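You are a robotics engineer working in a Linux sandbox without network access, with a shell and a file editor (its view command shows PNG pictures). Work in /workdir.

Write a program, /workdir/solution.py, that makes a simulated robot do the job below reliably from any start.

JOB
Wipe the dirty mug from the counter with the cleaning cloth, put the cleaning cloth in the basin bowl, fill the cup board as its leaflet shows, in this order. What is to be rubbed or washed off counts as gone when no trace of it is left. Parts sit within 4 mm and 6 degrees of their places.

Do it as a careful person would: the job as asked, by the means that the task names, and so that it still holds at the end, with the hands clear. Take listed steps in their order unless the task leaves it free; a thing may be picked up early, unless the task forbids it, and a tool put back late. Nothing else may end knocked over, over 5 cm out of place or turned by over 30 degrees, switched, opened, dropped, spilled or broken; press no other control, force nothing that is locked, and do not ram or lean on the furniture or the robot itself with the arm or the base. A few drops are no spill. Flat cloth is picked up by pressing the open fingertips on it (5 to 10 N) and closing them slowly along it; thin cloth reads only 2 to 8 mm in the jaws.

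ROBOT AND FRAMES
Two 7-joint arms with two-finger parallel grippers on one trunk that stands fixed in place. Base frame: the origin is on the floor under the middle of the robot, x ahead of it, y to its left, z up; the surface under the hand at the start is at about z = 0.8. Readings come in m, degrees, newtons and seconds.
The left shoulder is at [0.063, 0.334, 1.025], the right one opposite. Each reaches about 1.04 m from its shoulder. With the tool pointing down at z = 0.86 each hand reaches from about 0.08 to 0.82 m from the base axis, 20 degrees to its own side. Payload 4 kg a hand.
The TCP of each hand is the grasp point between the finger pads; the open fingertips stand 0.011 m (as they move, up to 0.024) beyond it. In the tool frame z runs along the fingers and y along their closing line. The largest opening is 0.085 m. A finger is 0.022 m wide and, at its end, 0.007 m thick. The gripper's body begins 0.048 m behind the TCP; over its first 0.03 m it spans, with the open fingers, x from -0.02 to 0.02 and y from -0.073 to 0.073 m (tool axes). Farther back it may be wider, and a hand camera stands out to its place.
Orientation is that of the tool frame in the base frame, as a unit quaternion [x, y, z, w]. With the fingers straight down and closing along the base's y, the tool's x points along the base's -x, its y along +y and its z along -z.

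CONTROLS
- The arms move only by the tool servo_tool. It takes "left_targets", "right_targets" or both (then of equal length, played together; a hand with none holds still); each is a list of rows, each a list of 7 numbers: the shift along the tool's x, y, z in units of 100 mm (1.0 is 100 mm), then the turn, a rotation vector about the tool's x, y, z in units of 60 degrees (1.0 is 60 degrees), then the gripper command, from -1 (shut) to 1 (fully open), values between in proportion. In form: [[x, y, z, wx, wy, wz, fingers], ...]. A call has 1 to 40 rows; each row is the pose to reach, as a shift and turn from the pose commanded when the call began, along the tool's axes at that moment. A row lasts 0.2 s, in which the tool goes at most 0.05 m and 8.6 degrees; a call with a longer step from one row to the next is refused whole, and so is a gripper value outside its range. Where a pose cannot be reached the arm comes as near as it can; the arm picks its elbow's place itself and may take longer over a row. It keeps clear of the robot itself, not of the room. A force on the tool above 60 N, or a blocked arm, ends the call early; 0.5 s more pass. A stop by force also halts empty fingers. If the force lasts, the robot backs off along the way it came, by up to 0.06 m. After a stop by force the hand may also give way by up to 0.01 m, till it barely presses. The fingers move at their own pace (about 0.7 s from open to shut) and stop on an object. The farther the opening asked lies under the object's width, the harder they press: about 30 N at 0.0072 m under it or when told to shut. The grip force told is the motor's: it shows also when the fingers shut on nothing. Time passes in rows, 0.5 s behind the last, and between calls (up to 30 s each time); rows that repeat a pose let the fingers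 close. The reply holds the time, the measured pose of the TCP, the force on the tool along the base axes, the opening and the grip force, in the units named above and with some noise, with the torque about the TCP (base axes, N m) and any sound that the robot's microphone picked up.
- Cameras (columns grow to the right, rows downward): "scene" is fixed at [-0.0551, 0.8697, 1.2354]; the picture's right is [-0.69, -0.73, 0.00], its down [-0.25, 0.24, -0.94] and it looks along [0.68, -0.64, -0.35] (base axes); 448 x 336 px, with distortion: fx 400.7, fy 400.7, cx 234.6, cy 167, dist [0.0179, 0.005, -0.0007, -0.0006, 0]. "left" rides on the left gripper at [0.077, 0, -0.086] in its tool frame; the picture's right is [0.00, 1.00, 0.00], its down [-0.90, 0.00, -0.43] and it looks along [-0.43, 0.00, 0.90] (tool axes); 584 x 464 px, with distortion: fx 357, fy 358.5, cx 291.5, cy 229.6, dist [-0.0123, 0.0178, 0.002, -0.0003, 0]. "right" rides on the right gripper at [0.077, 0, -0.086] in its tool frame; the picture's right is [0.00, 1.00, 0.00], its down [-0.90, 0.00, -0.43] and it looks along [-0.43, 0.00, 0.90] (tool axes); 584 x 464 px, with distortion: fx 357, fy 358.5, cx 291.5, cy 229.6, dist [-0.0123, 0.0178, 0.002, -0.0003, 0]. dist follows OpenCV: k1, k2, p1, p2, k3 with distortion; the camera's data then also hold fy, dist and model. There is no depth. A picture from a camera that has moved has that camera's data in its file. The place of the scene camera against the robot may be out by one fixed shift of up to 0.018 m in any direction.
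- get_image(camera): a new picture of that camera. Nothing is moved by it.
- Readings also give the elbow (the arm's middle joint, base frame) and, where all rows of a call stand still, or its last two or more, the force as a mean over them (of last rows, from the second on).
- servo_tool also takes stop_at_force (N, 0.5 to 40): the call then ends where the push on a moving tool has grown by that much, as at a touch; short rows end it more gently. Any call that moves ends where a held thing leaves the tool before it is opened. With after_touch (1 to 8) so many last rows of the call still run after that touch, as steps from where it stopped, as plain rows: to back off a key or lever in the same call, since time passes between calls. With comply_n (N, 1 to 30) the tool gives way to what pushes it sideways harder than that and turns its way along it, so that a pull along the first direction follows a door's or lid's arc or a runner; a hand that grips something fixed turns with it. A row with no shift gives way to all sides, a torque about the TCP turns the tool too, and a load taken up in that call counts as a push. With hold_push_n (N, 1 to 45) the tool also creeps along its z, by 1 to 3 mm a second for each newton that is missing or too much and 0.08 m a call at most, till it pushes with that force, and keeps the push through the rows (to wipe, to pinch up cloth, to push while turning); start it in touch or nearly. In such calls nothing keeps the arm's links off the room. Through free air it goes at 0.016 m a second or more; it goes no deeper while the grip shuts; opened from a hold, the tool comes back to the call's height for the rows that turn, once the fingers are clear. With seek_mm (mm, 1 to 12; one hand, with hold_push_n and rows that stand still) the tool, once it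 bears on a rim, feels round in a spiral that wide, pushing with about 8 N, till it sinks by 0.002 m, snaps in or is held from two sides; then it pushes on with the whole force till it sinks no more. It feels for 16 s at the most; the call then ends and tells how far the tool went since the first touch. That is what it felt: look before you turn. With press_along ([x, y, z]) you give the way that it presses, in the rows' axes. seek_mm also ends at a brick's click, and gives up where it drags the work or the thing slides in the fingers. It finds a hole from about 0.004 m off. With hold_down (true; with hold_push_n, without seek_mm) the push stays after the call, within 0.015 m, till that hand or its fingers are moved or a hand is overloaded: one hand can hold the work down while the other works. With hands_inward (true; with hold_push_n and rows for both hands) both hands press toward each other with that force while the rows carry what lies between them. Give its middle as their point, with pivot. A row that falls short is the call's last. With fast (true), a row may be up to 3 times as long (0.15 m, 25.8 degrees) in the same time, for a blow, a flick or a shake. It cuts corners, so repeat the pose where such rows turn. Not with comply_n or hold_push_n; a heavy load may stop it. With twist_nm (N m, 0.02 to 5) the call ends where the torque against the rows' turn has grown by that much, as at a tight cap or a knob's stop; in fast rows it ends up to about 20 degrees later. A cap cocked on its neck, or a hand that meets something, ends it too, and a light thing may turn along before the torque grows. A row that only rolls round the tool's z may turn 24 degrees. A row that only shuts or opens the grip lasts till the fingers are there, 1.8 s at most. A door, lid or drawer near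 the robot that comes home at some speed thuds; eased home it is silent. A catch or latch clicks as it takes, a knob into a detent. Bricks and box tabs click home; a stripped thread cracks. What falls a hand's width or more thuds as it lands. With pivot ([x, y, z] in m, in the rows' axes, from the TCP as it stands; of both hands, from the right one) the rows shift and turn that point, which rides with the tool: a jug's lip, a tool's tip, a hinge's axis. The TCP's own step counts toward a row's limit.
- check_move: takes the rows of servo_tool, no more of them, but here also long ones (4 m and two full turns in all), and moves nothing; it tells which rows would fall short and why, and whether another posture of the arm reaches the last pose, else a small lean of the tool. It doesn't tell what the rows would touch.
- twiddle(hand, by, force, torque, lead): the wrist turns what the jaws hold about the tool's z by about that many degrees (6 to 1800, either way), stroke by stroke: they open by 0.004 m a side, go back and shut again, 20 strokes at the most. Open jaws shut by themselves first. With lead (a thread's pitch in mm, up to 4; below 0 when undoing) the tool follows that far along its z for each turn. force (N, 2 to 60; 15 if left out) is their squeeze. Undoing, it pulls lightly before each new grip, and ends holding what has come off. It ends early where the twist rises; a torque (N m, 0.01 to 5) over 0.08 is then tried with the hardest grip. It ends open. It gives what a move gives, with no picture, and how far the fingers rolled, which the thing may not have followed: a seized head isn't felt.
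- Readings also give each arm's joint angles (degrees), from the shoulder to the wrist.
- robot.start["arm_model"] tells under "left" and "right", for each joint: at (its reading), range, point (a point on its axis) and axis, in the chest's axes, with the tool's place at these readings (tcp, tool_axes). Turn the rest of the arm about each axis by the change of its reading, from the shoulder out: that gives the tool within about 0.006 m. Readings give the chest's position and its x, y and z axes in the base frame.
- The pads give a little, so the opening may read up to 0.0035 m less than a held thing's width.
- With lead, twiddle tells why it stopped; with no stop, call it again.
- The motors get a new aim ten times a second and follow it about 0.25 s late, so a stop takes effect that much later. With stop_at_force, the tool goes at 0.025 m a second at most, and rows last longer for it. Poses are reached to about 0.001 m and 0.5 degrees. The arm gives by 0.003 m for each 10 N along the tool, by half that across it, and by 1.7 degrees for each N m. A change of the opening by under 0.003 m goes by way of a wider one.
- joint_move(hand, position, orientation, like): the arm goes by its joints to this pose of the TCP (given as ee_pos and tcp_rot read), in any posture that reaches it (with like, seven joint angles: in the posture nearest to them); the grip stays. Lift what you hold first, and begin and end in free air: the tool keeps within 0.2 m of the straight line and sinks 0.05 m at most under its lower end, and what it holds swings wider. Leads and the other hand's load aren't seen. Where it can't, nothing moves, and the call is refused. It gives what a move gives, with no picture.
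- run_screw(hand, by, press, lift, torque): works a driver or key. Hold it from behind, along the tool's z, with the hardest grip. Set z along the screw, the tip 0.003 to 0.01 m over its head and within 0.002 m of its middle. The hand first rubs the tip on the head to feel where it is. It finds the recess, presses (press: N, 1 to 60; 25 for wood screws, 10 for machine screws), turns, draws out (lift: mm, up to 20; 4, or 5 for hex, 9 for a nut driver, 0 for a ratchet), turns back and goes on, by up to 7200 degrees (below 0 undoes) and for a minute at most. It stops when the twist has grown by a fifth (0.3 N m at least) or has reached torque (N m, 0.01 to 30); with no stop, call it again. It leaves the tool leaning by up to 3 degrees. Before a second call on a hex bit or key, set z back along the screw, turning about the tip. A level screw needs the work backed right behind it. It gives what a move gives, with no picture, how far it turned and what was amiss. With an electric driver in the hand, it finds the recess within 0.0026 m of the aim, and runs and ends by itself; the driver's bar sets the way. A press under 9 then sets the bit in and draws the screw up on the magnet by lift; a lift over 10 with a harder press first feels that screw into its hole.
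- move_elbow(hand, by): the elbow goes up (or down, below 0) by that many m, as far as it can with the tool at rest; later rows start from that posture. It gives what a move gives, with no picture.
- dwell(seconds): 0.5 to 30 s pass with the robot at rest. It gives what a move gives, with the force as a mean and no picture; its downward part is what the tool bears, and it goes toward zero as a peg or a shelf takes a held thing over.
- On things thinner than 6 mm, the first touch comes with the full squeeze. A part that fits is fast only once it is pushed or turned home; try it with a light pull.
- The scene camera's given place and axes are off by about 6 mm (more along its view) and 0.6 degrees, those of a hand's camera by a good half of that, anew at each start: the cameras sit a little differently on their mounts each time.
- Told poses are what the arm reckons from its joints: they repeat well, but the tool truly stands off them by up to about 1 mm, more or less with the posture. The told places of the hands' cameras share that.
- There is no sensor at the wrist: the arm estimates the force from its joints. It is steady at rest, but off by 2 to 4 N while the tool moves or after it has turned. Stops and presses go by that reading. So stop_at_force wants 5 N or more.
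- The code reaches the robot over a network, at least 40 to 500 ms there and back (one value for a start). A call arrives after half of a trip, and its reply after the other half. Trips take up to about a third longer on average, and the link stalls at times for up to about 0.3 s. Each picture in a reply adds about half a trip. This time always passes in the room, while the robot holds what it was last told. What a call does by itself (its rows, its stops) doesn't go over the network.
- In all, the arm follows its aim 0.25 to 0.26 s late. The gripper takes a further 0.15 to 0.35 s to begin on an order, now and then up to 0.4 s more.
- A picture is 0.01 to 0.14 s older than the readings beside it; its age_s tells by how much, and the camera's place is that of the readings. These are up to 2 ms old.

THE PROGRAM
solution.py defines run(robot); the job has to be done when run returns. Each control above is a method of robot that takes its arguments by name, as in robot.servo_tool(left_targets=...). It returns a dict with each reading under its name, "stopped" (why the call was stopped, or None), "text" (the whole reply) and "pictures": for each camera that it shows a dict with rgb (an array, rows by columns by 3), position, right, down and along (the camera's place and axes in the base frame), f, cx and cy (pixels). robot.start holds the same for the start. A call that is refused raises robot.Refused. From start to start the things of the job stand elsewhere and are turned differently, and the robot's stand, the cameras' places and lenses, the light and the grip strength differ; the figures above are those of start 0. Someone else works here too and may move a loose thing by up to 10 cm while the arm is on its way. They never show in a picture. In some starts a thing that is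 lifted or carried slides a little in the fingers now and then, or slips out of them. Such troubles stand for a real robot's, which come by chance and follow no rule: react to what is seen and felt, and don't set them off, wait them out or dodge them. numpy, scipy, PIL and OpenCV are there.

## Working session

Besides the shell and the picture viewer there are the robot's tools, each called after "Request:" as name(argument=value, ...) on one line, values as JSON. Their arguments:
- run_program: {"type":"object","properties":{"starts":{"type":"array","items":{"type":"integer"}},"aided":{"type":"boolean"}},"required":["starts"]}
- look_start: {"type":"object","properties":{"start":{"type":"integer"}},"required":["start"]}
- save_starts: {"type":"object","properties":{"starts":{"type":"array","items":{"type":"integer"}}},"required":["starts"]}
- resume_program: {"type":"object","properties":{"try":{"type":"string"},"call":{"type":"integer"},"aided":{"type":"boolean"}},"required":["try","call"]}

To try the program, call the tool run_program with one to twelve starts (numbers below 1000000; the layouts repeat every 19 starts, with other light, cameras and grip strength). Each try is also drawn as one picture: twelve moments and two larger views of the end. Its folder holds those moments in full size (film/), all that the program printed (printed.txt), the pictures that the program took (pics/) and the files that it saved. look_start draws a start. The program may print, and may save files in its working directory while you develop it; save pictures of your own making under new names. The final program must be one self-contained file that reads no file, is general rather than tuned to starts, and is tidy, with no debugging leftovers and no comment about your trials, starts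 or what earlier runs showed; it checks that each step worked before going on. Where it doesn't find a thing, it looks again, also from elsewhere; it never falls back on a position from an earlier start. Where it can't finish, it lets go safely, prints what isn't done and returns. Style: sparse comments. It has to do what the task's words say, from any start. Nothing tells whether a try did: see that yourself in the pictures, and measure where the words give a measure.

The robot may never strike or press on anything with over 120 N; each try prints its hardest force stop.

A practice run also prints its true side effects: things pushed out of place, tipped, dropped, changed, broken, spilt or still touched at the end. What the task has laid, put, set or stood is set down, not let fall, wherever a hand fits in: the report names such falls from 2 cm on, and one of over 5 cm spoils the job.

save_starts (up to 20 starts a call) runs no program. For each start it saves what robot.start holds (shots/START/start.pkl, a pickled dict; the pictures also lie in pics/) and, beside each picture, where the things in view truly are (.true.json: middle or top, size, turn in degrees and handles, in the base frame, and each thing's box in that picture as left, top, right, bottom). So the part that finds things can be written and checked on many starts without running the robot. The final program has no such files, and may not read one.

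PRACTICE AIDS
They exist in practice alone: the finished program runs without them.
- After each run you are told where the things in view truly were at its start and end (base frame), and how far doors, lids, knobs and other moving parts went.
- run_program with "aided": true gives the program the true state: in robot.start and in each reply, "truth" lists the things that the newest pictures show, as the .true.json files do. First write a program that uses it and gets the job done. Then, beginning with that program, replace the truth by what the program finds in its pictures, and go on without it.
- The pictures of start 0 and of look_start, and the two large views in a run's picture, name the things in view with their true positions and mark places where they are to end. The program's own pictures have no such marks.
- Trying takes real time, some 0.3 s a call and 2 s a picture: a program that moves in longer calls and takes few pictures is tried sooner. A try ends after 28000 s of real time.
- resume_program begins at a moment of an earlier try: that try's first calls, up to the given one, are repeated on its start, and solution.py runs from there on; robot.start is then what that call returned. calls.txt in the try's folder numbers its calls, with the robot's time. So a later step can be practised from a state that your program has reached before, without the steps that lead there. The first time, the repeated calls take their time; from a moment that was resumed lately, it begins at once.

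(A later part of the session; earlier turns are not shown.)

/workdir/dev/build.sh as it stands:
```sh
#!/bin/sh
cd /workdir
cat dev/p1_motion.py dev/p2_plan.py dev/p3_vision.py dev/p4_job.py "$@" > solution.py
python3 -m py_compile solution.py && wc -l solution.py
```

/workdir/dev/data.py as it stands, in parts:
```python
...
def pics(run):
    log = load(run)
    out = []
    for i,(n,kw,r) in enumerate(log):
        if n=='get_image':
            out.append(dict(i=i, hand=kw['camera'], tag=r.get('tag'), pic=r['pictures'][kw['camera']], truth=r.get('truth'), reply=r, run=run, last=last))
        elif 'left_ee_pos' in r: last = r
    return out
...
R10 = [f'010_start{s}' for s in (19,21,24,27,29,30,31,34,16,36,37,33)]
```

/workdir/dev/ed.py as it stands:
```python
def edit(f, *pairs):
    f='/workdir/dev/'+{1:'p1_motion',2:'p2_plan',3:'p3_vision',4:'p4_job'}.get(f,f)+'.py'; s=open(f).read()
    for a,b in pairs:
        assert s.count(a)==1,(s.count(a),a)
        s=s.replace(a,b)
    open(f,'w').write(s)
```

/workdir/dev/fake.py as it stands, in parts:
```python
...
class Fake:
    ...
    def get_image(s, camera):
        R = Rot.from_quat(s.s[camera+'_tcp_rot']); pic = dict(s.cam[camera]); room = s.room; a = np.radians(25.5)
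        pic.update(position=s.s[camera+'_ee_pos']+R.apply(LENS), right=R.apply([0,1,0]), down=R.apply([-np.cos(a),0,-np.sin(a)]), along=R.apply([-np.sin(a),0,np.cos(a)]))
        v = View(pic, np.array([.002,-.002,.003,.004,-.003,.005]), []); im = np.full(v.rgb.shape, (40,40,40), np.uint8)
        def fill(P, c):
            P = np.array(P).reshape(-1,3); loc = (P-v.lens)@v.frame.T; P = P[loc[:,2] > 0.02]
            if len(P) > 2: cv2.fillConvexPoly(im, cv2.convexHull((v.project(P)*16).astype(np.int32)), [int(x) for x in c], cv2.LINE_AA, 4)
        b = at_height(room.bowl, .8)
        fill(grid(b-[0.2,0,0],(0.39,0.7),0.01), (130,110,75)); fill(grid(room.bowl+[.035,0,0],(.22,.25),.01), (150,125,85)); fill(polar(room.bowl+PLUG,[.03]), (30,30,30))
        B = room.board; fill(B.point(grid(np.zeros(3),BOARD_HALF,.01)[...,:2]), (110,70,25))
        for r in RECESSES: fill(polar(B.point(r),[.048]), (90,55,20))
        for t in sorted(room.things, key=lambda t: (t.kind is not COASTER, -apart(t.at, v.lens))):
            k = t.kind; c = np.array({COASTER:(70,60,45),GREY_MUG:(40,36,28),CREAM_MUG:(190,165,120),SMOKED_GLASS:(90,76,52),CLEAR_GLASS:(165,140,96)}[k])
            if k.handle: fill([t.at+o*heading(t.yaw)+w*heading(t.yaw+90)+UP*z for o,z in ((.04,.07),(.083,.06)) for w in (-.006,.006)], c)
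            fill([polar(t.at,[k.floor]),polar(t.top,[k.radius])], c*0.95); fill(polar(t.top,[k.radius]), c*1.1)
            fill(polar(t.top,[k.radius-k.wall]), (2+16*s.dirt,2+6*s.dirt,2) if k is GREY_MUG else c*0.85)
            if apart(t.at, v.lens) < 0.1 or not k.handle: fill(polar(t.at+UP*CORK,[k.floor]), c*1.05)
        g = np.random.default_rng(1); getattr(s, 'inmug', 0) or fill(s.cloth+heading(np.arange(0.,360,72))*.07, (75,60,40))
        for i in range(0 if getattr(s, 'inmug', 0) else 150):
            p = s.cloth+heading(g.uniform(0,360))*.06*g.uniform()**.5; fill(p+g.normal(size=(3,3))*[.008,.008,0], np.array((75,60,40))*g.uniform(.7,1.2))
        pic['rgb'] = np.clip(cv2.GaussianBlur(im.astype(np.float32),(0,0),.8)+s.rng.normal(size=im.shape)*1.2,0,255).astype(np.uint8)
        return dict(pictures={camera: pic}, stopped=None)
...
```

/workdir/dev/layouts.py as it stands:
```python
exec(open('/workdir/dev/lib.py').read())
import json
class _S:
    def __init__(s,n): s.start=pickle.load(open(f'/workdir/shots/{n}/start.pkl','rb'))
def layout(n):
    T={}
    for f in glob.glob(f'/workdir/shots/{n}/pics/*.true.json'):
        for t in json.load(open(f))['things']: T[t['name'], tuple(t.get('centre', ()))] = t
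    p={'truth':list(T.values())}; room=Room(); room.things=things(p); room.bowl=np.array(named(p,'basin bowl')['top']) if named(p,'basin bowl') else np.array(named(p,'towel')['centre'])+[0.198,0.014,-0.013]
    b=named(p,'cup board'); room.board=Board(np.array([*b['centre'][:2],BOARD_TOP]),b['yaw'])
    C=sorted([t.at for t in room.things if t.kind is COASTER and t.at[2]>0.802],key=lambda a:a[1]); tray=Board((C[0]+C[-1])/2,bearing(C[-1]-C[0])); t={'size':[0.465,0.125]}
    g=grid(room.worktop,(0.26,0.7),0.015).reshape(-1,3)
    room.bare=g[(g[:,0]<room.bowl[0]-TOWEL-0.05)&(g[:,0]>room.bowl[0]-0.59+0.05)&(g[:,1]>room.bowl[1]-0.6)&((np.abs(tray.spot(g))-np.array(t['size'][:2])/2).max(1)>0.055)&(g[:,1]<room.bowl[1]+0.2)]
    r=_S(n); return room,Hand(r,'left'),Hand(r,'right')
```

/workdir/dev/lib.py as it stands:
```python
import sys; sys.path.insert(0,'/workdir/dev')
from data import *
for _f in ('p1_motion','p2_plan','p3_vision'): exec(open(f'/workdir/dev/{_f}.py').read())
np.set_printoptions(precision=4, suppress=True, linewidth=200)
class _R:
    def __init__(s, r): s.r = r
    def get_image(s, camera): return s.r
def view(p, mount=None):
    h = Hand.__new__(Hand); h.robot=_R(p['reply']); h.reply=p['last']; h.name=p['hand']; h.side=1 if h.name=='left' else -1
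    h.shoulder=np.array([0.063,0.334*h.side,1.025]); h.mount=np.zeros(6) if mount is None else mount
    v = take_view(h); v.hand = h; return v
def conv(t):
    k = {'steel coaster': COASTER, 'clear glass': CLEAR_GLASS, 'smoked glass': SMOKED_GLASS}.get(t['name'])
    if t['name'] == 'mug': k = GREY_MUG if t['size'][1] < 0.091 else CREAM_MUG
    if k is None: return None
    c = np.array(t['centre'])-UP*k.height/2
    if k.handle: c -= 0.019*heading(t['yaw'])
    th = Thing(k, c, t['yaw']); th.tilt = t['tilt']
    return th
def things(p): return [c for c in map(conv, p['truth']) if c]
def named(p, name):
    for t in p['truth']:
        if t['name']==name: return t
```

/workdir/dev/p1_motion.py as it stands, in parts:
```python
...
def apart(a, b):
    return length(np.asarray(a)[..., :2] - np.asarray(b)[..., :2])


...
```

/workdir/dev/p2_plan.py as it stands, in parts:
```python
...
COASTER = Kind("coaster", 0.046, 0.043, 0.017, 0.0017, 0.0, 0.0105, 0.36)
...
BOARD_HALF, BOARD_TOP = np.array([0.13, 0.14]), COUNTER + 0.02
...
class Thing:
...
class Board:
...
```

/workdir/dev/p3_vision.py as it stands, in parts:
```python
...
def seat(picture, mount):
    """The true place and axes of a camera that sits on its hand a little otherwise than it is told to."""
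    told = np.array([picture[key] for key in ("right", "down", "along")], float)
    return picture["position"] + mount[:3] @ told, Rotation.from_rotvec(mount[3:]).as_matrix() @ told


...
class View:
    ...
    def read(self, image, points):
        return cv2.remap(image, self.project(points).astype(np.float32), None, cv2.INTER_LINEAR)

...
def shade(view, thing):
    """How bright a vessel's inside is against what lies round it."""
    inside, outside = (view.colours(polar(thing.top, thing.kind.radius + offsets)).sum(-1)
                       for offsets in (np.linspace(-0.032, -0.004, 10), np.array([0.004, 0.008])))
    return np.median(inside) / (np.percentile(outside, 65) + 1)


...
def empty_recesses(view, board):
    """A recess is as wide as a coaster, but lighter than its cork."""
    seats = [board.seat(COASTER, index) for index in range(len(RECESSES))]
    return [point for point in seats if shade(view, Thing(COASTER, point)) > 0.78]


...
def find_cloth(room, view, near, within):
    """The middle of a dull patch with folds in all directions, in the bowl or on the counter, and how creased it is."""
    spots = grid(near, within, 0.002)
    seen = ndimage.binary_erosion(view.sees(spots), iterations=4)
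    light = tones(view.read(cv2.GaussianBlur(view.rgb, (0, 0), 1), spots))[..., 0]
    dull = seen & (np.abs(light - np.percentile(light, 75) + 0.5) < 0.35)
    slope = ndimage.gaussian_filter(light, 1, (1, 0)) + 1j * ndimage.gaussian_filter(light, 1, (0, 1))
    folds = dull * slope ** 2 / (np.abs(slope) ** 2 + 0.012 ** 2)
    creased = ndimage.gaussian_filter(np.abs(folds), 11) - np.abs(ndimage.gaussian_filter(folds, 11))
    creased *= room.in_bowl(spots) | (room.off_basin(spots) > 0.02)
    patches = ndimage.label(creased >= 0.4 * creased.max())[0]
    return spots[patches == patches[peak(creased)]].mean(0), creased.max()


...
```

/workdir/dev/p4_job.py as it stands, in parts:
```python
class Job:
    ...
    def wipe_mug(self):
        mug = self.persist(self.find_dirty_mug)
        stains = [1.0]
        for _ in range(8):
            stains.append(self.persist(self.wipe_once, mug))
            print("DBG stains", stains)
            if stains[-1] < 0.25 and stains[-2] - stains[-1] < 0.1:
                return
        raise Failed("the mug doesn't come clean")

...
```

View /tmp/t.png

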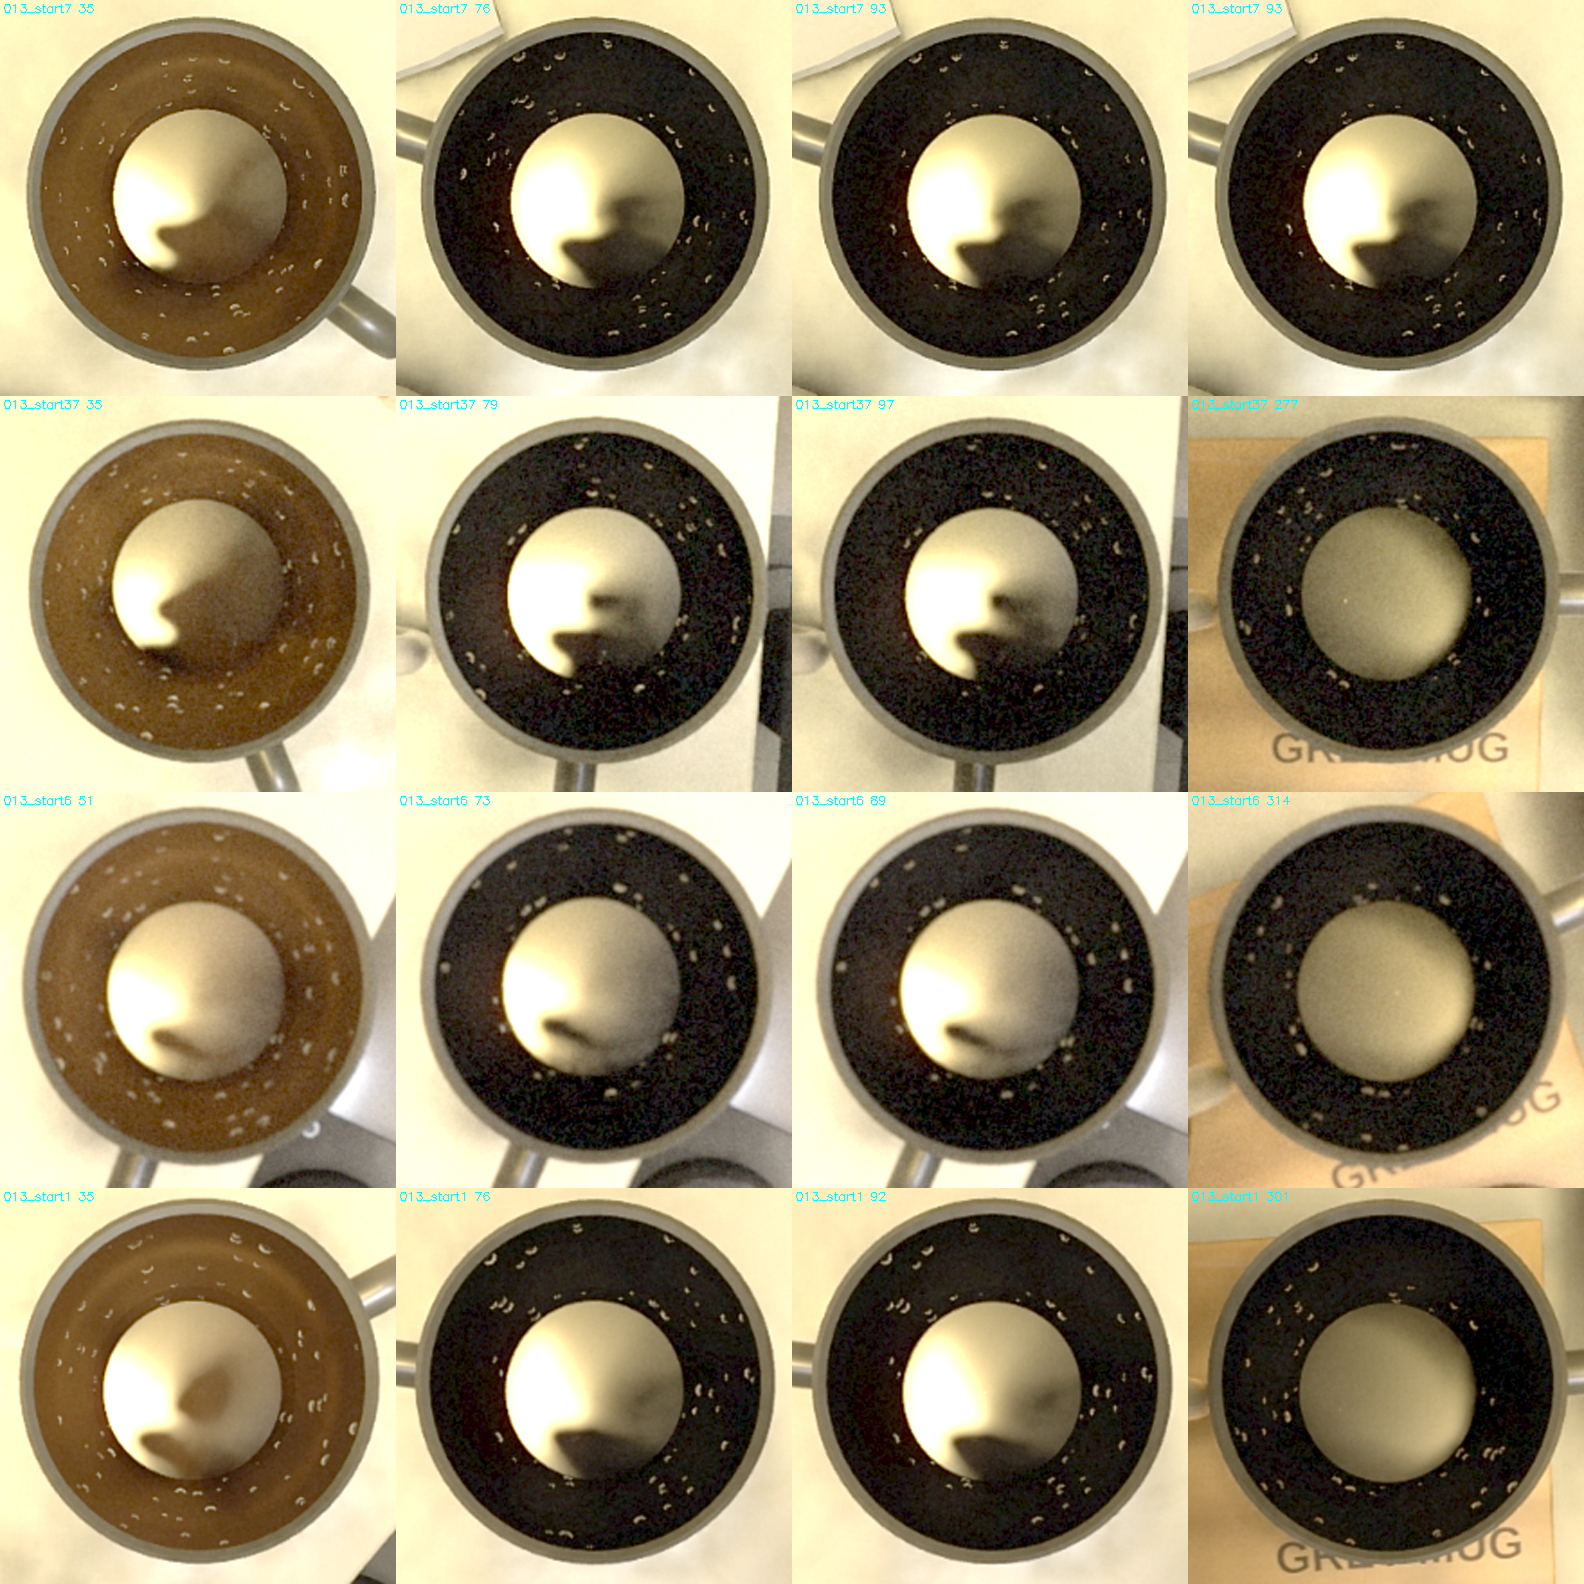

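```bash
cd /workdir; cat > /tmp/ed1.py <<'E'
exec(open('/workdir/dev/ed.py').read())
edit(4,('stains[-1] < 0.25 and stains[-2] - stains[-1] < 0.1','stains[-1] < 0.32 and stains[-2] - stains[-1] < 0.06'))
edit(3,('"""The middle of a dull patch with folds in all directions, in the bowl or on the counter, and how creased it is."""','"""The middle of a dull, crumpled patch in the bowl or on the counter, and how creased it is."""'))
E
python3 /tmp/ed1.py; dev/build.sh dev/logger.py; (python3 dev/fake.py 2:slip2,clear 4:slip2,slip4 > /tmp/f1 2>&1 &  python3 dev/fake.py 6:grey,cloth,slip3 9:board,slip9 > /tmp/f2 2>&1; wait); grep -hE "=====|Trouble|TROUBLE|Giving|Done|END|Error|line " /tmp/f1 /tmp/f2
```

```text
1326 solution.py
===== 2:slip2,clear
!!!! TROUBLE slip2
Trouble: the cleaning cloth is not in the fingers
Trouble: a coaster is not to be seen
Trouble: a coaster is not to be seen
Trouble: a coaster is not to be seen
Trouble: a coaster is not to be seen
Giving up, as a coaster is not to be seen. Not done: fill the cup board; take the hands clear.
END time 570 dirt 0 cloth True board 0.029 off [327.9, 327.0, 446.4, 261.7, 237.6, 737.3, 1.0, 591.7] left over ['clear']
===== 4:slip2,slip4
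!!!! TROUBLE slip2
Trouble: the grey mug slipped from the fingers
!!!! TROUBLE slip4
Trouble: the cleaning cloth is not in the fingers
Trouble: a coaster is not to be seen
Trouble: a coaster is not to be seen
Trouble: a coaster is not to be seen
Trouble: a coaster is not to be seen
Giving up, as a coaster is not to be seen. Not done: fill the cup board; take the hands clear.
END time 616 dirt 0 cloth True board 0.042 off [523.3, 319.6, 401.1, 263.7, 250.9, 870.1, 0.5, 717.1] left over []
===== 6:grey,cloth,slip3
!!!! TROUBLE grey
!!!! TROUBLE cloth
Trouble: the cleaning cloth has been moved
!!!! TROUBLE slip3
Trouble: the cleaning cloth is not in the fingers
Trouble: a coaster is not to be seen
Trouble: a coaster is not to be seen
Trouble: a coaster is not to be seen
Trouble: a coaster is not to be seen
Giving up, as a coaster is not to be seen. Not done: fill the cup board; take the hands clear.
END time 644 dirt 0 cloth True board 0.027 off [231.6, 331.6, 396.3, 275.7, 252.9, 716.6, 1.1, 624.7] left over []
===== 9:board,slip9
!!!! TROUBLE board
!!!! TROUBLE slip9
Trouble: the cleaning cloth is not in the fingers
Trouble: a coaster is not to be seen
Trouble: a coaster is not to be seen
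Trouble: a coaster is not to be seen
Trouble: a coaster is not to be seen
Giving up, as a coaster is not to be seen. Not done: fill the cup board; take the hands clear.
END time 601 dirt 0 cloth True board 0.067 off [403.2, 303.3, 435.0, 220.1, 175.1, 778.7, 0.6, 767.6] left over []
```

```bash
cd /workdir; sed -i 's/COASTER:(70,60,45)/COASTER:(58,38,20)/' dev/fake.py; (python3 dev/fake.py 2:slip13,clear 4:slip13,slip14 > /tmp/f1 2>&1 &) ; cat > /tmp/d.py <<'E'
exec(open('/workdir/dev/lib.py').read())
for run in [r.split('/')[-1] for r in sorted(glob.glob('/workdir/runs/013_*'))]+['012_start11','012_start5']+R10:
  o={'empty':[],'coaster':[]}
  for p in pics(run):
    b=named(p,'cup board')
    if p['hand']!='left' or p['tag'].endswith(('carry','unmoved')) or not b: continue
    v=view(p); T=things(p)
    B=Board(np.array([*b['centre'][:2],BOARD_TOP]),b['yaw'])
    C=[('empty',B.seat(COASTER,i)) for i in range(4) if all(apart(t.at,B.seat(COASTER,i))>0.09 for t in T)]
    C+=[('coaster',t.at) for t in T if t.kind is COASTER and t.at[2]>.81 and all(apart(t.at,c.at)>0.06 for c in T if c.kind is not COASTER)]
    for lab,at in C:
        h=v.lens[2]-at[2]-0.017
        if apart(at,v.lens)<0.35*h and h<.36: o[lab].append(shade(v,Thing(COASTER,at)))
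  print(run,{k:np.percentile(x,[0,50,100]).round(2) for k,x in o.items() if x})
E
python3 /tmp/d.py; sleep 150;  grep -hE "=====|Trouble|TROUBLE|Giving|Done|END|Error|line " /tmp/f1
```

```text
013_start0 {'empty': array([0.9 , 0.97, 1.  ]), 'coaster': array([0.59, 0.64, 0.66])}
013_start1 {'empty': array([0.83, 0.98, 1.02]), 'coaster': array([0.64, 0.7 , 0.72])}
013_start13 {'empty': array([0.86, 0.99, 1.02]), 'coaster': array([0.61, 0.65, 0.69])}
013_start14 {'empty': array([0.9 , 1.02, 1.07]), 'coaster': array([0.61, 0.69, 0.71])}
013_start16 {'empty': array([0.92, 0.98, 1.04]), 'coaster': array([0.6 , 0.66, 0.69])}
013_start21 {'empty': array([0.86, 0.99, 1.03]), 'coaster': array([0.61, 0.67, 0.71])}
013_start3 {'empty': array([0.92, 1.  , 1.04]), 'coaster': array([0.62, 0.7 , 0.71])}
013_start37 {'empty': array([0.87, 0.99, 1.04]), 'coaster': array([0.62, 0.66, 0.72])}
013_start4 {'empty': array([0.85, 0.99, 1.12]), 'coaster': array([0.62, 0.69, 0.8 ])}
013_start6 {'empty': array([0.89, 0.98, 1.02]), 'coaster': array([0.62, 0.67, 0.68])}
013_start7 {'empty': array([0.89, 0.94, 0.98])}
013_start9 {'empty': array([0.87, 0.97, 1.02]), 'coaster': array([0.59, 0.64, 0.66])}
012_start11 {'empty': array([0.94, 0.98, 1.  ]), 'coaster': array([0.65, 0.71, 0.74])}
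012_start5 {'empty': array([0.87, 0.98, 1.02]), 'coaster': array([0.63, 0.69, 0.71])}
010_start19 {'empty': array([0.96, 0.99, 1.  ])}
010_start21 {'empty': array([0.95, 0.99, 1.02])}
010_start24 {'empty': array([0.97, 0.98, 1.  ])}
010_start27 {'empty': array([1.  , 1.  , 1.01])}
010_start29 {'empty': array([0.99, 1.  , 1.04])}
010_start30 {'empty': array([0.96, 0.99, 1.01])}
010_start31 {'empty': array([0.99, 1.01, 1.03])}
010_start34 {'empty': array([0.98, 1.01, 1.04])}
010_start16 {'empty': array([0.97, 0.99, 1.01])}
010_start36 {'empty': array([0.99, 1.01, 1.03])}
010_start37 {'empty': array([0.98, 0.99, 1.  ])}
010_start33 {'empty': array([0.97, 0.99, 1.  ])}
===== 2:slip13,clear
!!!! TROUBLE slip13
Trouble: the cleaning cloth is not in the fingers
Trouble: the cleaning cloth is not to be seen
Trouble: the cleaning cloth is not to be seen
Trouble: the cleaning cloth is not to be seen
Giving up, as the cleaning cloth is not to be seen. Not done: wipe the dirty mug; put the cleaning cloth in the basin bowl; fill the cup board; take the hands clear.
END time 389 dirt 0 cloth False board 0.0 off [302.4, 307.9, 422.5, 250.9, 239.9, 709.3, 230.9, 563.2] left over ['clear']
===== 4:slip13,slip14
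!!!! TROUBLE slip13
Trouble: the cleaning cloth is not in the fingers
!!!! TROUBLE slip14
Trouble: the cleaning cloth is not in the fingers
Done.
END time 744 dirt 0 cloth True board 0.042 off [1.6, 1.1, 0.1, 0.7, 1.0, 1.1, 0.4, 0.5] left over []
```

```bash
cd /workdir; sed -i 's/point)) > 0.78\]/point)) > 0.82]/' dev/p3_vision.py; dev/build.sh dev/logger.py; (python3 dev/fake.py 2:slip20,slip22,clear > /tmp/f1 2>&1 &  python3 dev/fake.py 9:board,slip21,slip25,slip27 > /tmp/f2 2>&1; wait); grep -hE "=====|Trouble|TROUBLE|Giving|Done|END|Error|line " /tmp/f1 /tmp/f2
```

```text
1326 solution.py
===== 2:slip20,slip22,clear
!!!! TROUBLE slip20
Trouble: the coaster slipped from the fingers
!!!! TROUBLE slip22
Trouble: the coaster slipped from the fingers
!!!! TROUBLE clear
Trouble: the clear glass has been moved
Done.
END time 635 dirt 0 cloth True board 0.029 off [1.4, 1.0, 1.0, 0.0, 1.2, 1.0, 1.3, 0.5] left over []
===== 9:board,slip21,slip25,slip27
!!!! TROUBLE board
!!!! TROUBLE slip21
Trouble: the coaster slipped from the fingers
!!!! TROUBLE slip25
Trouble: the grey mug slipped from the fingers
!!!! TROUBLE slip27
Trouble: the cream mug slipped from the fingers
Done.
END time 718 dirt 0 cloth True board 0.067 off [1.3, 1.1, 0.9, 0.4, 1.2, 0.8, 0.5, 0.4] left over []
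```

Request:
run_program(starts=[4,7,21,8,10,12,15,17,24,30,28,33], aided=true)

```text
start 4: the program ran to its end; ended at 748 s after 308 calls; force stops 0; side effects: none; picture: runs/014_start4/film.png
truly, at the start (base frame, m): cleaning cloth middle [0.785, -0.482, 0.815], its own corners [[0.728, -0.474, 0.822], [0.812, -0.496, 0.834], [0.845, -0.413, 0.804], [0.765, -0.407, 0.813]], 41% lying open; mug middle [0.503, -0.315, 0.844], turned -96.0 degrees; basin bowl top [0.895, -0.1, 0.828], turned -90.0 degrees; cup board middle [0.72, 0.269, 0.81], turned -87.0 degrees; steel coaster middle [0.398, 0.042, 0.812], turned -1.0 degrees; mug middle [0.477, -0.145, 0.844], turned -114.0 degrees; steel coaster middle [0.4, 0.156, 0.812], turned -1.0 degrees; steel coaster middle [0.402, 0.27, 0.812], turned -1.0 degrees; clear glass middle [0.364, -0.584, 0.843], turned 132.0 degrees; steel coaster middle [0.401, 0.397, 0.812], turned -107.0 degrees; smoked glass middle [0.579, -0.476, 0.844], turned 67.0 degrees; long tray middle [0.401, 0.214, 0.804], turned -91.0 degrees; towel middle [0.697, -0.114, 0.841], its own corners [[0.609, 0.073, 0.809], [0.569, -0.288, 0.809], [0.806, -0.295, 0.834], [0.806, 0.069, 0.832]], 45% lying open
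truly, at the end (base frame, m): cleaning cloth middle [0.913, -0.181, 0.847], its own corners [[0.878, -0.269, 0.833], [0.954, -0.259, 0.871], [0.889, -0.134, 0.834], [0.872, -0.17, 0.831]], 31% lying open; mug middle [0.783, 0.223, 0.862], turned -88.0 degrees; basin bowl top [0.895, -0.1, 0.828], turned -90.0 degrees; cup board middle [0.7, 0.305, 0.81], turned -87.0 degrees; steel coaster middle [0.64, 0.37, 0.822], turned -3.0 degrees; mug middle [0.779, 0.356, 0.862], turned -86.0 degrees; steel coaster middle [0.649, 0.234, 0.822], turned -2.0 degrees; steel coaster middle [0.775, 0.377, 0.822], turned 1.0 degrees; clear glass middle [0.639, 0.37, 0.861], turned 140.0 degrees; steel coaster middle [0.783, 0.242, 0.822], turned -92.0 degrees; smoked glass middle [0.648, 0.233, 0.862], turned 72.0 degrees; hairbrush middle [0.676, 0.513, 0.82], turned -42.0 degrees
truly, parts that move: tap lever turns from 0 (shut) to 24 (open) degrees: -0 at the start, -0 to -0 on the way, -0 at the end; pop-up plug slides from 0 (shut) to 11 (open) mm: -0 at the start, -0 to -0 on the way, -0 at the end; tap heat collar turns from -45 (shut) to 45 (open) degrees: -33 at the start, -33 to -33 on the way, -33 at the end; dish soap pump slides from 0 (shut) to 14 (open) mm: -0 at the start, -0 to -0 on the way, -0 at the end; top right vanity drawer slides from 0 (shut) to 465 (open) mm: 0 at the start, 0 to 0 on the way, 0 at the end; top left vanity drawer slides from 0 (shut) to 465 (open) mm: 0 at the start, 0 to 0 on the way, 0 at the end; second right vanity drawer slides from 0 (shut) to 465 (open) mm: 0 at the start, 0 to 0 on the way, 0 at the end; hand wash pump slides from 0 (shut) to 14 (open) mm: -0 at the start, -0 to -0 on the way, -0 at the end
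                                                                                                                                                                                                                                                                                                                                                                                                                                                                                                                                                                                                                                                                                                                                                                                                                                                                                                                                                                                                                                                                                                                                                                                                                                                                                                                                                                                                                                                                                                                                                                                                                                                                                                                                                                                                                                                                                                                                                                                                                                                                                                                                                                                                                                                                                                                                                                                                                                                                                                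                                                                                                  .

start 7: the program ran to its end; ended at 636 s after 277 calls; force stops 0; side effects: none; picture: runs/014_start7/film.png
truly, at the start (base frame, m): cleaning cloth middle [0.785, -0.332, 0.815], its own corners [[0.728, -0.324, 0.822], [0.812, -0.346, 0.834], [0.845, -0.263, 0.804], [0.765, -0.257, 0.813]], 41% lying open; mug middle [0.425, -0.17, 0.844], turned -179.0 degrees; basin bowl top [0.895, 0.05, 0.828], turned -90.0 degrees; cup board middle [0.72, 0.417, 0.81], turned -84.0 degrees; steel coaster middle [0.431, 0.124, 0.812], turned -6.0 degrees; mug middle [0.414, -0.022, 0.844], turned -169.0 degrees; steel coaster middle [0.443, 0.238, 0.812], turned -6.0 degrees; steel coaster middle [0.454, 0.351, 0.812], turned -6.0 degrees; clear glass middle [0.414, -0.361, 0.843], turned -162.0 degrees; steel coaster middle [0.466, 0.464, 0.812], turned -6.0 degrees; smoked glass middle [0.521, -0.278, 0.844], turned -6.0 degrees; long tray middle [0.449, 0.294, 0.804], turned -96.0 degrees
truly, at the end (base frame, m): cleaning cloth middle [0.901, -0.03, 0.848], its own corners [[0.93, -0.041, 0.831], [0.901, -0.053, 0.891], [0.987, 0.009, 0.831], [0.893, 0.037, 0.831]], 27% lying open; mug middle [0.782, 0.372, 0.862], turned -84.0 degrees; basin bowl top [0.895, 0.05, 0.828], turned -90.0 degrees; cup board middle [0.696, 0.45, 0.81], turned -85.0 degrees; steel coaster middle [0.633, 0.513, 0.822], turned -6.0 degrees; mug middle [0.769, 0.506, 0.862], turned -86.0 degrees; steel coaster middle [0.646, 0.378, 0.822], turned -6.0 degrees; steel coaster middle [0.768, 0.525, 0.822], turned -6.0 degrees; clear glass middle [0.634, 0.514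, 0.861], turned -165.0 degrees; steel coaster middle [0.781, 0.391, 0.822], turned -8.0 degrees; smoked glass middle [0.647, 0.377, 0.862], turned -8.0 degrees; hairbrush middle [0.676, 0.663, 0.82], turned -42.0 degrees; long tray middle [0.449, 0.294, 0.804], turned -96.0 degrees
truly, parts that move: dish soap pump slides from 0 (shut) to 14 (open) mm: -0 at the start, -0 to -0 on the way, -0 at the end; top right vanity drawer slides from 0 (shut) to 465 (open) mm: 0 at the start, 0 to 0 on the way, 0 at the end; top left vanity drawer slides from 0 (shut) to 465 (open) mm: 0 at the start, 0 to 0 on the way, 0 at the end; pop-up plug slides from 0 (shut) to 11 (open) mm: -0 at the start, -0 to -0 on the way, -0 at the end; tap lever turns from 0 (shut) to 24 (open) degrees: -0 at the start, -0 to -0 on the way, -0 at the end; tap heat collar turns from -45 (shut) to 45 (open) degrees: -33 at the start, -33 to -33 on the way, -33 at the end; second right vanity drawer slides from 0 (shut) to 465 (open) mm: 0 at the start, 0 to 0 on the way, 0 at the end; second left vanity drawer slides from 0 (shut) to 465 (open) mm: 0 at the start, 0 to 0 on the way, 0 at the end
                                                                                                                                                                                                                                                                                                                                                                                                                                                                                                                                                                                                                                                                                                                                                                                                                                                                                                                                                                                                                                                                                                                                                                                                                                                          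                                                                                                                                                                                                                                                                                                                                                                                                                                                                                                                                                                                                                                                                                                                                                                                                                                                                                                                                                                                                                                                                                                                                                                                                                                                                                                                                        .

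start 21: the program ran to its end; ended at 903 s after 337 calls; force stops 0; side effects: none; picture: runs/014_start21/film.png
truly, at the start (base frame, m): cleaning cloth middle [0.735, -0.482, 0.815], its own corners [[0.678, -0.474, 0.822], [0.762, -0.496, 0.834], [0.796, -0.413, 0.804], [0.715, -0.407, 0.813]], 41% lying open; mug middle [0.338, -0.308, 0.844], turned -88.0 degrees; basin bowl top [0.845, -0.1, 0.828], turned -90.0 degrees; cup board middle [0.65, 0.279, 0.81], turned -87.0 degrees; steel coaster middle [0.359, 0.014, 0.812], turned 0.0 degrees; mug middle [0.372, -0.139, 0.844], turned -11.0 degrees; steel coaster middle [0.36, 0.128, 0.812], turned 0.0 degrees; steel coaster middle [0.36, 0.242, 0.812], turned 0.0 degrees; clear glass middle [0.405, -0.474, 0.843], turned 64.0 degrees; steel coaster middle [0.36, 0.356, 0.812], turned 0.0 degrees; smoked glass middle [0.484, -0.342, 0.844], turned -103.0 degrees; towel middle [0.647, -0.114, 0.841], its own corners [[0.559, 0.073, 0.809], [0.519, -0.288, 0.809], [0.756, -0.295, 0.834], [0.756, 0.069, 0.832]], 45% lying open; long tray middle [0.36, 0.185, 0.804], turned -90.0 degrees; pop-up plug middle [0.89, -0.1, 0.839], slid to -0.0 (shut 0.0, open 0.011)
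truly, at the end (base frame, m): cleaning cloth middle [0.85, -0.177, 0.848], its own corners [[0.818, -0.237, 0.831], [0.873, -0.141, 0.831], [0.944, -0.22, 0.832], [0.824, -0.105, 0.831]], 27% lying open; mug middle [0.735, 0.222, 0.862], turned -87.0 degrees; basin bowl top [0.845, -0.1, 0.828], turned -90.0 degrees; cup board middle [0.651, 0.301, 0.81], turned -87.0 degrees; steel coaster middle [0.592, 0.367, 0.822], turned 0.0 degrees; mug middle [0.73, 0.354, 0.862], turned -86.0 degrees; steel coaster middle [0.599, 0.231, 0.822], turned 1.0 degrees; steel coaster middle [0.727, 0.374, 0.822], turned 0.0 degrees; clear glass middle [0.591, 0.366, 0.861], turned 69.0 degrees; steel coaster middle [0.735, 0.238, 0.822], turned 31.0 degrees; smoked glass middle [0.599, 0.233, 0.862], turned -98.0 degrees; hairbrush middle [0.626, 0.513, 0.82], turned -42.0 degrees
truly, parts that move: pop-up plug slides from 0 (shut) to 11 (open) mm: -0 at the start, -0 to -0 on the way, -0 at the end; tap lever turns from 0 (shut) to 24 (open) degrees: -0 at the start, -0 to -0 on the way, -0 at the end; tap heat collar turns from -45 (shut) to 45 (open) degrees: -33 at the start, -33 to -33 on the way, -33 at the end; dish soap pump slides from 0 (shut) to 14 (open) mm: -0 at the start, -0 to -0 on the way, -0 at the end; hand wash pump slides from 0 (shut) to 14 (open) mm: -0 at the start, -0 to -0 on the way, -0 at the end
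                                                                                                                                                                                                                                                                                                                                                                                                                                                                                                                                                                                                                                                                                                                                                                                                                                                                                                                                                                                                                                                                                                                                                                                                                                                                                                                                                                                                                                                                                                                                                                                                                                                                                                                                                                                                                                                                                                                                                                                                                                                                                                                                                                                                                                                                                                                                                                                                                                                                                                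                                                                                                  .

start 8: the program ran to its end; ended at 727 s after 326 calls; force stops 0; side effects: none; picture: runs/014_start8/film.png
truly, at the start (base frame, m): cleaning cloth middle [0.685, -0.332, 0.815], its own corners [[0.628, -0.324, 0.822], [0.712, -0.346, 0.834], [0.745, -0.263, 0.804], [0.665, -0.257, 0.813]], 41% lying open; mug middle [0.298, -0.202, 0.844], turned 88.0 degrees; basin bowl top [0.795, 0.05, 0.828], turned -90.0 degrees; cup board middle [0.614, 0.427, 0.81], turned -85.0 degrees; steel coaster middle [0.32, 0.248, 0.812], turned -9.0 degrees; mug middle [0.311, 0.02, 0.844], turned 92.0 degrees; steel coaster middle [0.338, 0.361, 0.812], turned -9.0 degrees; steel coaster middle [0.356, 0.474, 0.812], turned -9.0 degrees; clear glass middle [0.467, -0.464, 0.843], turned -106.0 degrees; steel coaster middle [0.387, 0.586, 0.812], turned 174.0 degrees; smoked glass middle [0.434, -0.227, 0.844], turned -101.0 degrees; towel middle [0.597, 0.036, 0.841], its own corners [[0.509, 0.223, 0.809], [0.469, -0.138, 0.809], [0.706, -0.145, 0.834], [0.706, 0.219, 0.832]], 45% lying open
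truly, at the end (base frame, m): cleaning cloth middle [0.793, -0.03, 0.851], its own corners [[0.782, -0.021, 0.831], [0.857, -0.013, 0.833], [0.875, -0.053, 0.843], [0.782, 0.029, 0.844]], 20% lying open; mug middle [0.699, 0.367, 0.862], turned -88.0 degrees; cup board middle [0.615, 0.447, 0.81], turned -86.0 degrees; steel coaster middle [0.555, 0.51, 0.822], turned -10.0 degrees; mug middle [0.691, 0.502, 0.862], turned -84.0 degrees; steel coaster middle [0.564, 0.376, 0.822], turned -15.0 degrees; steel coaster middle [0.69, 0.52, 0.822], turned -11.0 degrees; clear glass middle [0.554, 0.51, 0.861], turned -105.0 degrees; steel coaster middle [0.701, 0.385, 0.822], turned 169.0 degrees; smoked glass middle [0.563, 0.377, 0.862], turned -109.0 degrees; hairbrush middle [0.576, 0.663, 0.82], turned -42.0 degrees; long tray middle [0.347, 0.417, 0.804], turned -99.0 degrees; dish soap pump middle [0.839, -0.558, 0.968], slid to -0.0 (shut 0.0, open 0.014); top left vanity drawer middle [0.45, 0.51, 0.678], slid to 0.0 (shut 0.0, open 0.465)
truly, parts that move: dish soap pump slides from 0 (shut) to 14 (open) mm: -0 at the start, -0 to -0 on the way, -0 at the end; top left vanity drawer slides from 0 (shut) to 465 (open) mm: 0 at the start, 0 to 0 on the way, 0 at the end; tap lever turns from 0 (shut) to 24 (open) degrees: -0 at the start, -0 to -0 on the way, -0 at the end; tap heat collar turns from -45 (shut) to 45 (open) degrees: -33 at the start, -33 to -33 on the way, -33 at the end; top right vanity drawer slides from 0 (shut) to 465 (open) mm: 0 at the start, 0 to 0 on the way, 0 at the end; pop-up plug slides from 0 (shut) to 11 (open) mm: -0 at the start, -0 to -0 on the way, -0 at the end; second right vanity drawer slides from 0 (shut) to 465 (open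) mm: 0 at the start, 0 to 0 on the way, 0 at the end; second left vanity drawer slides from 0 (shut) to 465 (open) mm: 0 at the start, 0 to 0 on the way, 0 at the end
                                                                                                                                                                                                                                                                                                                                                                                                                                                                                                                                                                                                                                                                                                                                                                                                                                                                                                                                                                                                                                                                                                                                                                                                                                                                                                                                                                                                                                                                                                                                                                                                                                                                                                                                                                                                                                                                                                                                                                                                                                                                                                                                                                                                                                                                                                                        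                                                                                                                                                                                                                                                                          .

start 10: the program ran to its end; ended at 701 s after 322 calls; force stops 0; side effects: none; picture: runs/014_start10/film.png
truly, at the start (base frame, m): cleaning cloth middle [0.735, -0.432, 0.815], its own corners [[0.678, -0.424, 0.822], [0.762, -0.446, 0.834], [0.795, -0.363, 0.804], [0.715, -0.357, 0.813]], 41% lying open; mug middle [0.364, -0.291, 0.844], turned 60.0 degrees; basin bowl top [0.845, -0.05, 0.828], turned -90.0 degrees; cup board middle [0.65, 0.346, 0.81], turned -94.0 degrees; steel coaster middle [0.349, 0.073, 0.812], turned -9.0 degrees; mug middle [0.345, -0.099, 0.844], turned -90.0 degrees; steel coaster middle [0.366, 0.185, 0.812], turned -9.0 degrees; steel coaster middle [0.384, 0.298, 0.812], turned -9.0 degrees; clear glass middle [0.397, -0.515, 0.843], turned 42.0 degrees; steel coaster middle [0.401, 0.423, 0.812], turned -20.0 degrees; smoked glass middle [0.507, -0.364, 0.844], turned -87.0 degrees; towel middle [0.647, -0.064, 0.841], its own corners [[0.559, 0.123, 0.809], [0.519, -0.238, 0.809], [0.756, -0.245, 0.834], [0.756, 0.119, 0.832]], 45% lying open; long tray middle [0.375, 0.242, 0.804], turned -99.0 degrees
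truly, at the end (base frame, m): cleaning cloth middle [0.827, -0.136, 0.846], its own corners [[0.851, -0.148, 0.831], [0.866, -0.149, 0.866], [0.847, -0.09, 0.831], [0.789, -0.07, 0.833]], 35% lying open; mug middle [0.719, 0.273, 0.862], turned -96.0 degrees; basin bowl top [0.845, -0.05, 0.828], turned -90.0 degrees; cup board middle [0.65, 0.364, 0.81], turned -94.0 degrees; steel coaster middle [0.588, 0.301, 0.822], turned -11.0 degrees; mug middle [0.733, 0.407, 0.862], turned -94.0 degrees; steel coaster middle [0.598, 0.437, 0.822], turned -10.0 degrees; steel coaster middle [0.723, 0.291, 0.822], turned 3.0 degrees; clear glass middle [0.599, 0.435, 0.861], turned 41.0 degrees; steel coaster middle [0.733, 0.426, 0.822], turned -21.0 degrees; smoked glass middle [0.588, 0.3, 0.862], turned -89.0 degrees; hairbrush middle [0.626, 0.563, 0.82], turned -42.0 degrees
truly, parts that move: tap lever turns from 0 (shut) to 24 (open) degrees: -0 at the start, -0 to -0 on the way, -0 at the end; tap heat collar turns from -45 (shut) to 45 (open) degrees: -33 at the start, -33 to -33 on the way, -33 at the end; pop-up plug slides from 0 (shut) to 11 (open) mm: -0 at the start, -0 to -0 on the way, -0 at the end; dish soap pump slides from 0 (shut) to 14 (open) mm: -0 at the start, -0 to -0 on the way, -0 at the end; top right vanity drawer slides from 0 (shut) to 465 (open) mm: 0 at the start, 0 to 0 on the way, 0 at the end; top left vanity drawer slides from 0 (shut) to 465 (open) mm: 0 at the start, 0 to 0 on the way, 0 at the end; second left vanity drawer slides from 0 (shut) to 465 (open) mm: 0 at the start, 0 to 0 on the way, 0 at the end; second right vanity drawer slides from 0 (shut) to 465 (open) mm: 0 at the start, 0 to 0 on the way, 0 at the end
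                                                                                                                                                                                                                                                                                                                                                                                                                                                                                                                                                                                                                                                                                                                                                                                                                                                                                                                                                                                                                                                                                                                                                                                                                                                                                                                                                                                                                                                                                                                                                                                                                                                                                                                                                                                                                                                                                                                                                                                                                                                                                                                                                                                                                                                                                                                                                                                                                                                                                                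                                                                                                  .

start 12: the program ran to its end; ended at 578 s after 260 calls; force stops 0; side effects: none; picture: runs/014_start12/film.png
truly, at the start (base frame, m): cleaning cloth middle [0.735, -0.382, 0.815], its own corners [[0.678, -0.374, 0.822], [0.762, -0.396, 0.834], [0.796, -0.313, 0.804], [0.715, -0.307, 0.813]], 41% lying open; mug middle [0.371, -0.206, 0.844], turned -117.0 degrees; basin bowl top [0.845, 0.0, 0.828], turned -90.0 degrees; cup board middle [0.647, 0.382, 0.81], turned -83.0 degrees; steel coaster middle [0.353, 0.14, 0.812], turned -8.0 degrees; mug middle [0.432, -0.041, 0.844], turned -25.0 degrees; steel coaster middle [0.369, 0.252, 0.812], turned -8.0 degrees; steel coaster middle [0.385, 0.365, 0.812], turned -8.0 degrees; clear glass middle [0.434, -0.404, 0.843], turned -55.0 degrees; steel coaster middle [0.401, 0.478, 0.812], turned -8.0 degrees; smoked glass middle [0.523, -0.278, 0.844], turned 175.0 degrees; towel middle [0.647, -0.014, 0.841], its own corners [[0.559, 0.173, 0.809], [0.519, -0.188, 0.809], [0.756, -0.195, 0.834], [0.756, 0.169, 0.832]], 45% lying open; long tray middle [0.377, 0.309, 0.804], turned -98.0 degrees
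truly, at the end (base frame, m): cleaning cloth middle [0.841, -0.082, 0.85], its own corners [[0.781, -0.071, 0.83], [0.88, -0.084, 0.87], [0.858, -0.051, 0.831], [0.832, -0.06, 0.831]], 27% lying open; mug middle [0.736, 0.324, 0.862], turned -84.0 degrees; basin bowl top [0.845, 0.0, 0.828], turned -90.0 degrees; cup board middle [0.648, 0.399, 0.81], turned -83.0 degrees; steel coaster middle [0.586, 0.461, 0.822], turned -8.0 degrees; mug middle [0.721, 0.456, 0.862], turned -84.0 degrees; steel coaster middle [0.601, 0.326, 0.822], turned -6.0 degrees; steel coaster middle [0.719, 0.475, 0.822], turned 8.0 degrees; clear glass middle [0.585, 0.461, 0.861], turned -56.0 degrees; steel coaster middle [0.735, 0.341, 0.822], turned -8.0 degrees; smoked glass middle [0.599, 0.327, 0.862], turned 177.0 degrees; hairbrush middle [0.626, 0.613, 0.82], turned -42.0 degrees; long tray middle [0.377, 0.309, 0.804], turned -98.0 degrees
truly, parts that move: tap lever turns from 0 (shut) to 24 (open) degrees: -0 at the start, -0 to -0 on the way, -0 at the end; tap heat collar turns from -45 (shut) to 45 (open) degrees: -33 at the start, -33 to -33 on the way, -33 at the end; pop-up plug slides from 0 (shut) to 11 (open) mm: -0 at the start, -0 to -0 on the way, -0 at the end; dish soap pump slides from 0 (shut) to 14 (open) mm: -0 at the start, -0 to -0 on the way, -0 at the end; hand wash pump slides from 0 (shut) to 14 (open) mm: -0 at the start, -0 to -0 on the way, -0 at the end
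                                                                                                                                                                                                                                                                                                                                                                                                                                                                                                                                                                                                                                                                                                                                                                                                                                                                                                                                                                                                                                                                                                                                                                                                                                                                                                                                                                                                                                                                                                                                                                                                                                                                                                                                                                                                                                                                                                                                                                                                                                                                                                                                                                                                                                                                                                                                                                                                                                                                                                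                                                                                                  .

start 15: the program ran to its end; ended at 686 s after 320 calls; force stops 0; side effects: none; picture: runs/014_start15/film.png
truly, at the start (base frame, m): cleaning cloth middle [0.735, -0.382, 0.815], its own corners [[0.678, -0.374, 0.822], [0.762, -0.396, 0.834], [0.796, -0.313, 0.804], [0.715, -0.307, 0.813]], 41% lying open; mug middle [0.403, -0.228, 0.844], turned -40.0 degrees; basin bowl top [0.845, 0.0, 0.828], turned -90.0 degrees; cup board middle [0.666, 0.379, 0.81], turned -91.0 degrees; steel coaster middle [0.364, 0.154, 0.812], turned -2.0 degrees; mug middle [0.411, -0.059, 0.844], turned -95.0 degrees; steel coaster middle [0.368, 0.268, 0.812], turned -2.0 degrees; steel coaster middle [0.372, 0.381, 0.812], turned -2.0 degrees; clear glass middle [0.357, -0.395, 0.843], turned 0.0 degrees; steel coaster middle [0.377, 0.495, 0.812], turned -2.0 degrees; smoked glass middle [0.473, -0.382, 0.844], turned -25.0 degrees; towel middle [0.647, -0.014, 0.841], its own corners [[0.559, 0.173, 0.809], [0.519, -0.188, 0.809], [0.756, -0.195, 0.834], [0.756, 0.169, 0.832]], 45% lying open; long tray middle [0.37, 0.325, 0.804], turned -92.0 degrees
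truly, at the end (base frame, m): cleaning cloth middle [0.845, -0.072, 0.847], its own corners [[0.844, -0.099, 0.83], [0.883, -0.132, 0.864], [0.943, -0.099, 0.832], [0.821, -0.006, 0.833]], 26% lying open; mug middle [0.61, 0.161, 0.837], turned -99.0 degrees; basin bowl top [0.845, 0.0, 0.828], turned -90.0 degrees; cup board middle [0.667, 0.408, 0.81], turned -92.0 degrees; steel coaster middle [0.607, 0.342, 0.822], turned -4.0 degrees; mug middle [0.748, 0.452, 0.862], turned -93.0 degrees; steel coaster middle [0.613, 0.479, 0.822], turned -4.0 degrees; steel coaster middle [0.744, 0.337, 0.822], turned 20.0 degrees; clear glass middle [0.357, -0.395, 0.843], turned 0.0 degrees; steel coaster middle [0.748, 0.472, 0.822], turned -2.0 degrees; smoked glass middle [0.473, -0.382, 0.844], turned -25.0 degrees; hairbrush middle [0.626, 0.613, 0.82], turned -42.0 degrees; long tray middle [0.37, 0.325, 0.804], turned -92.0 degrees
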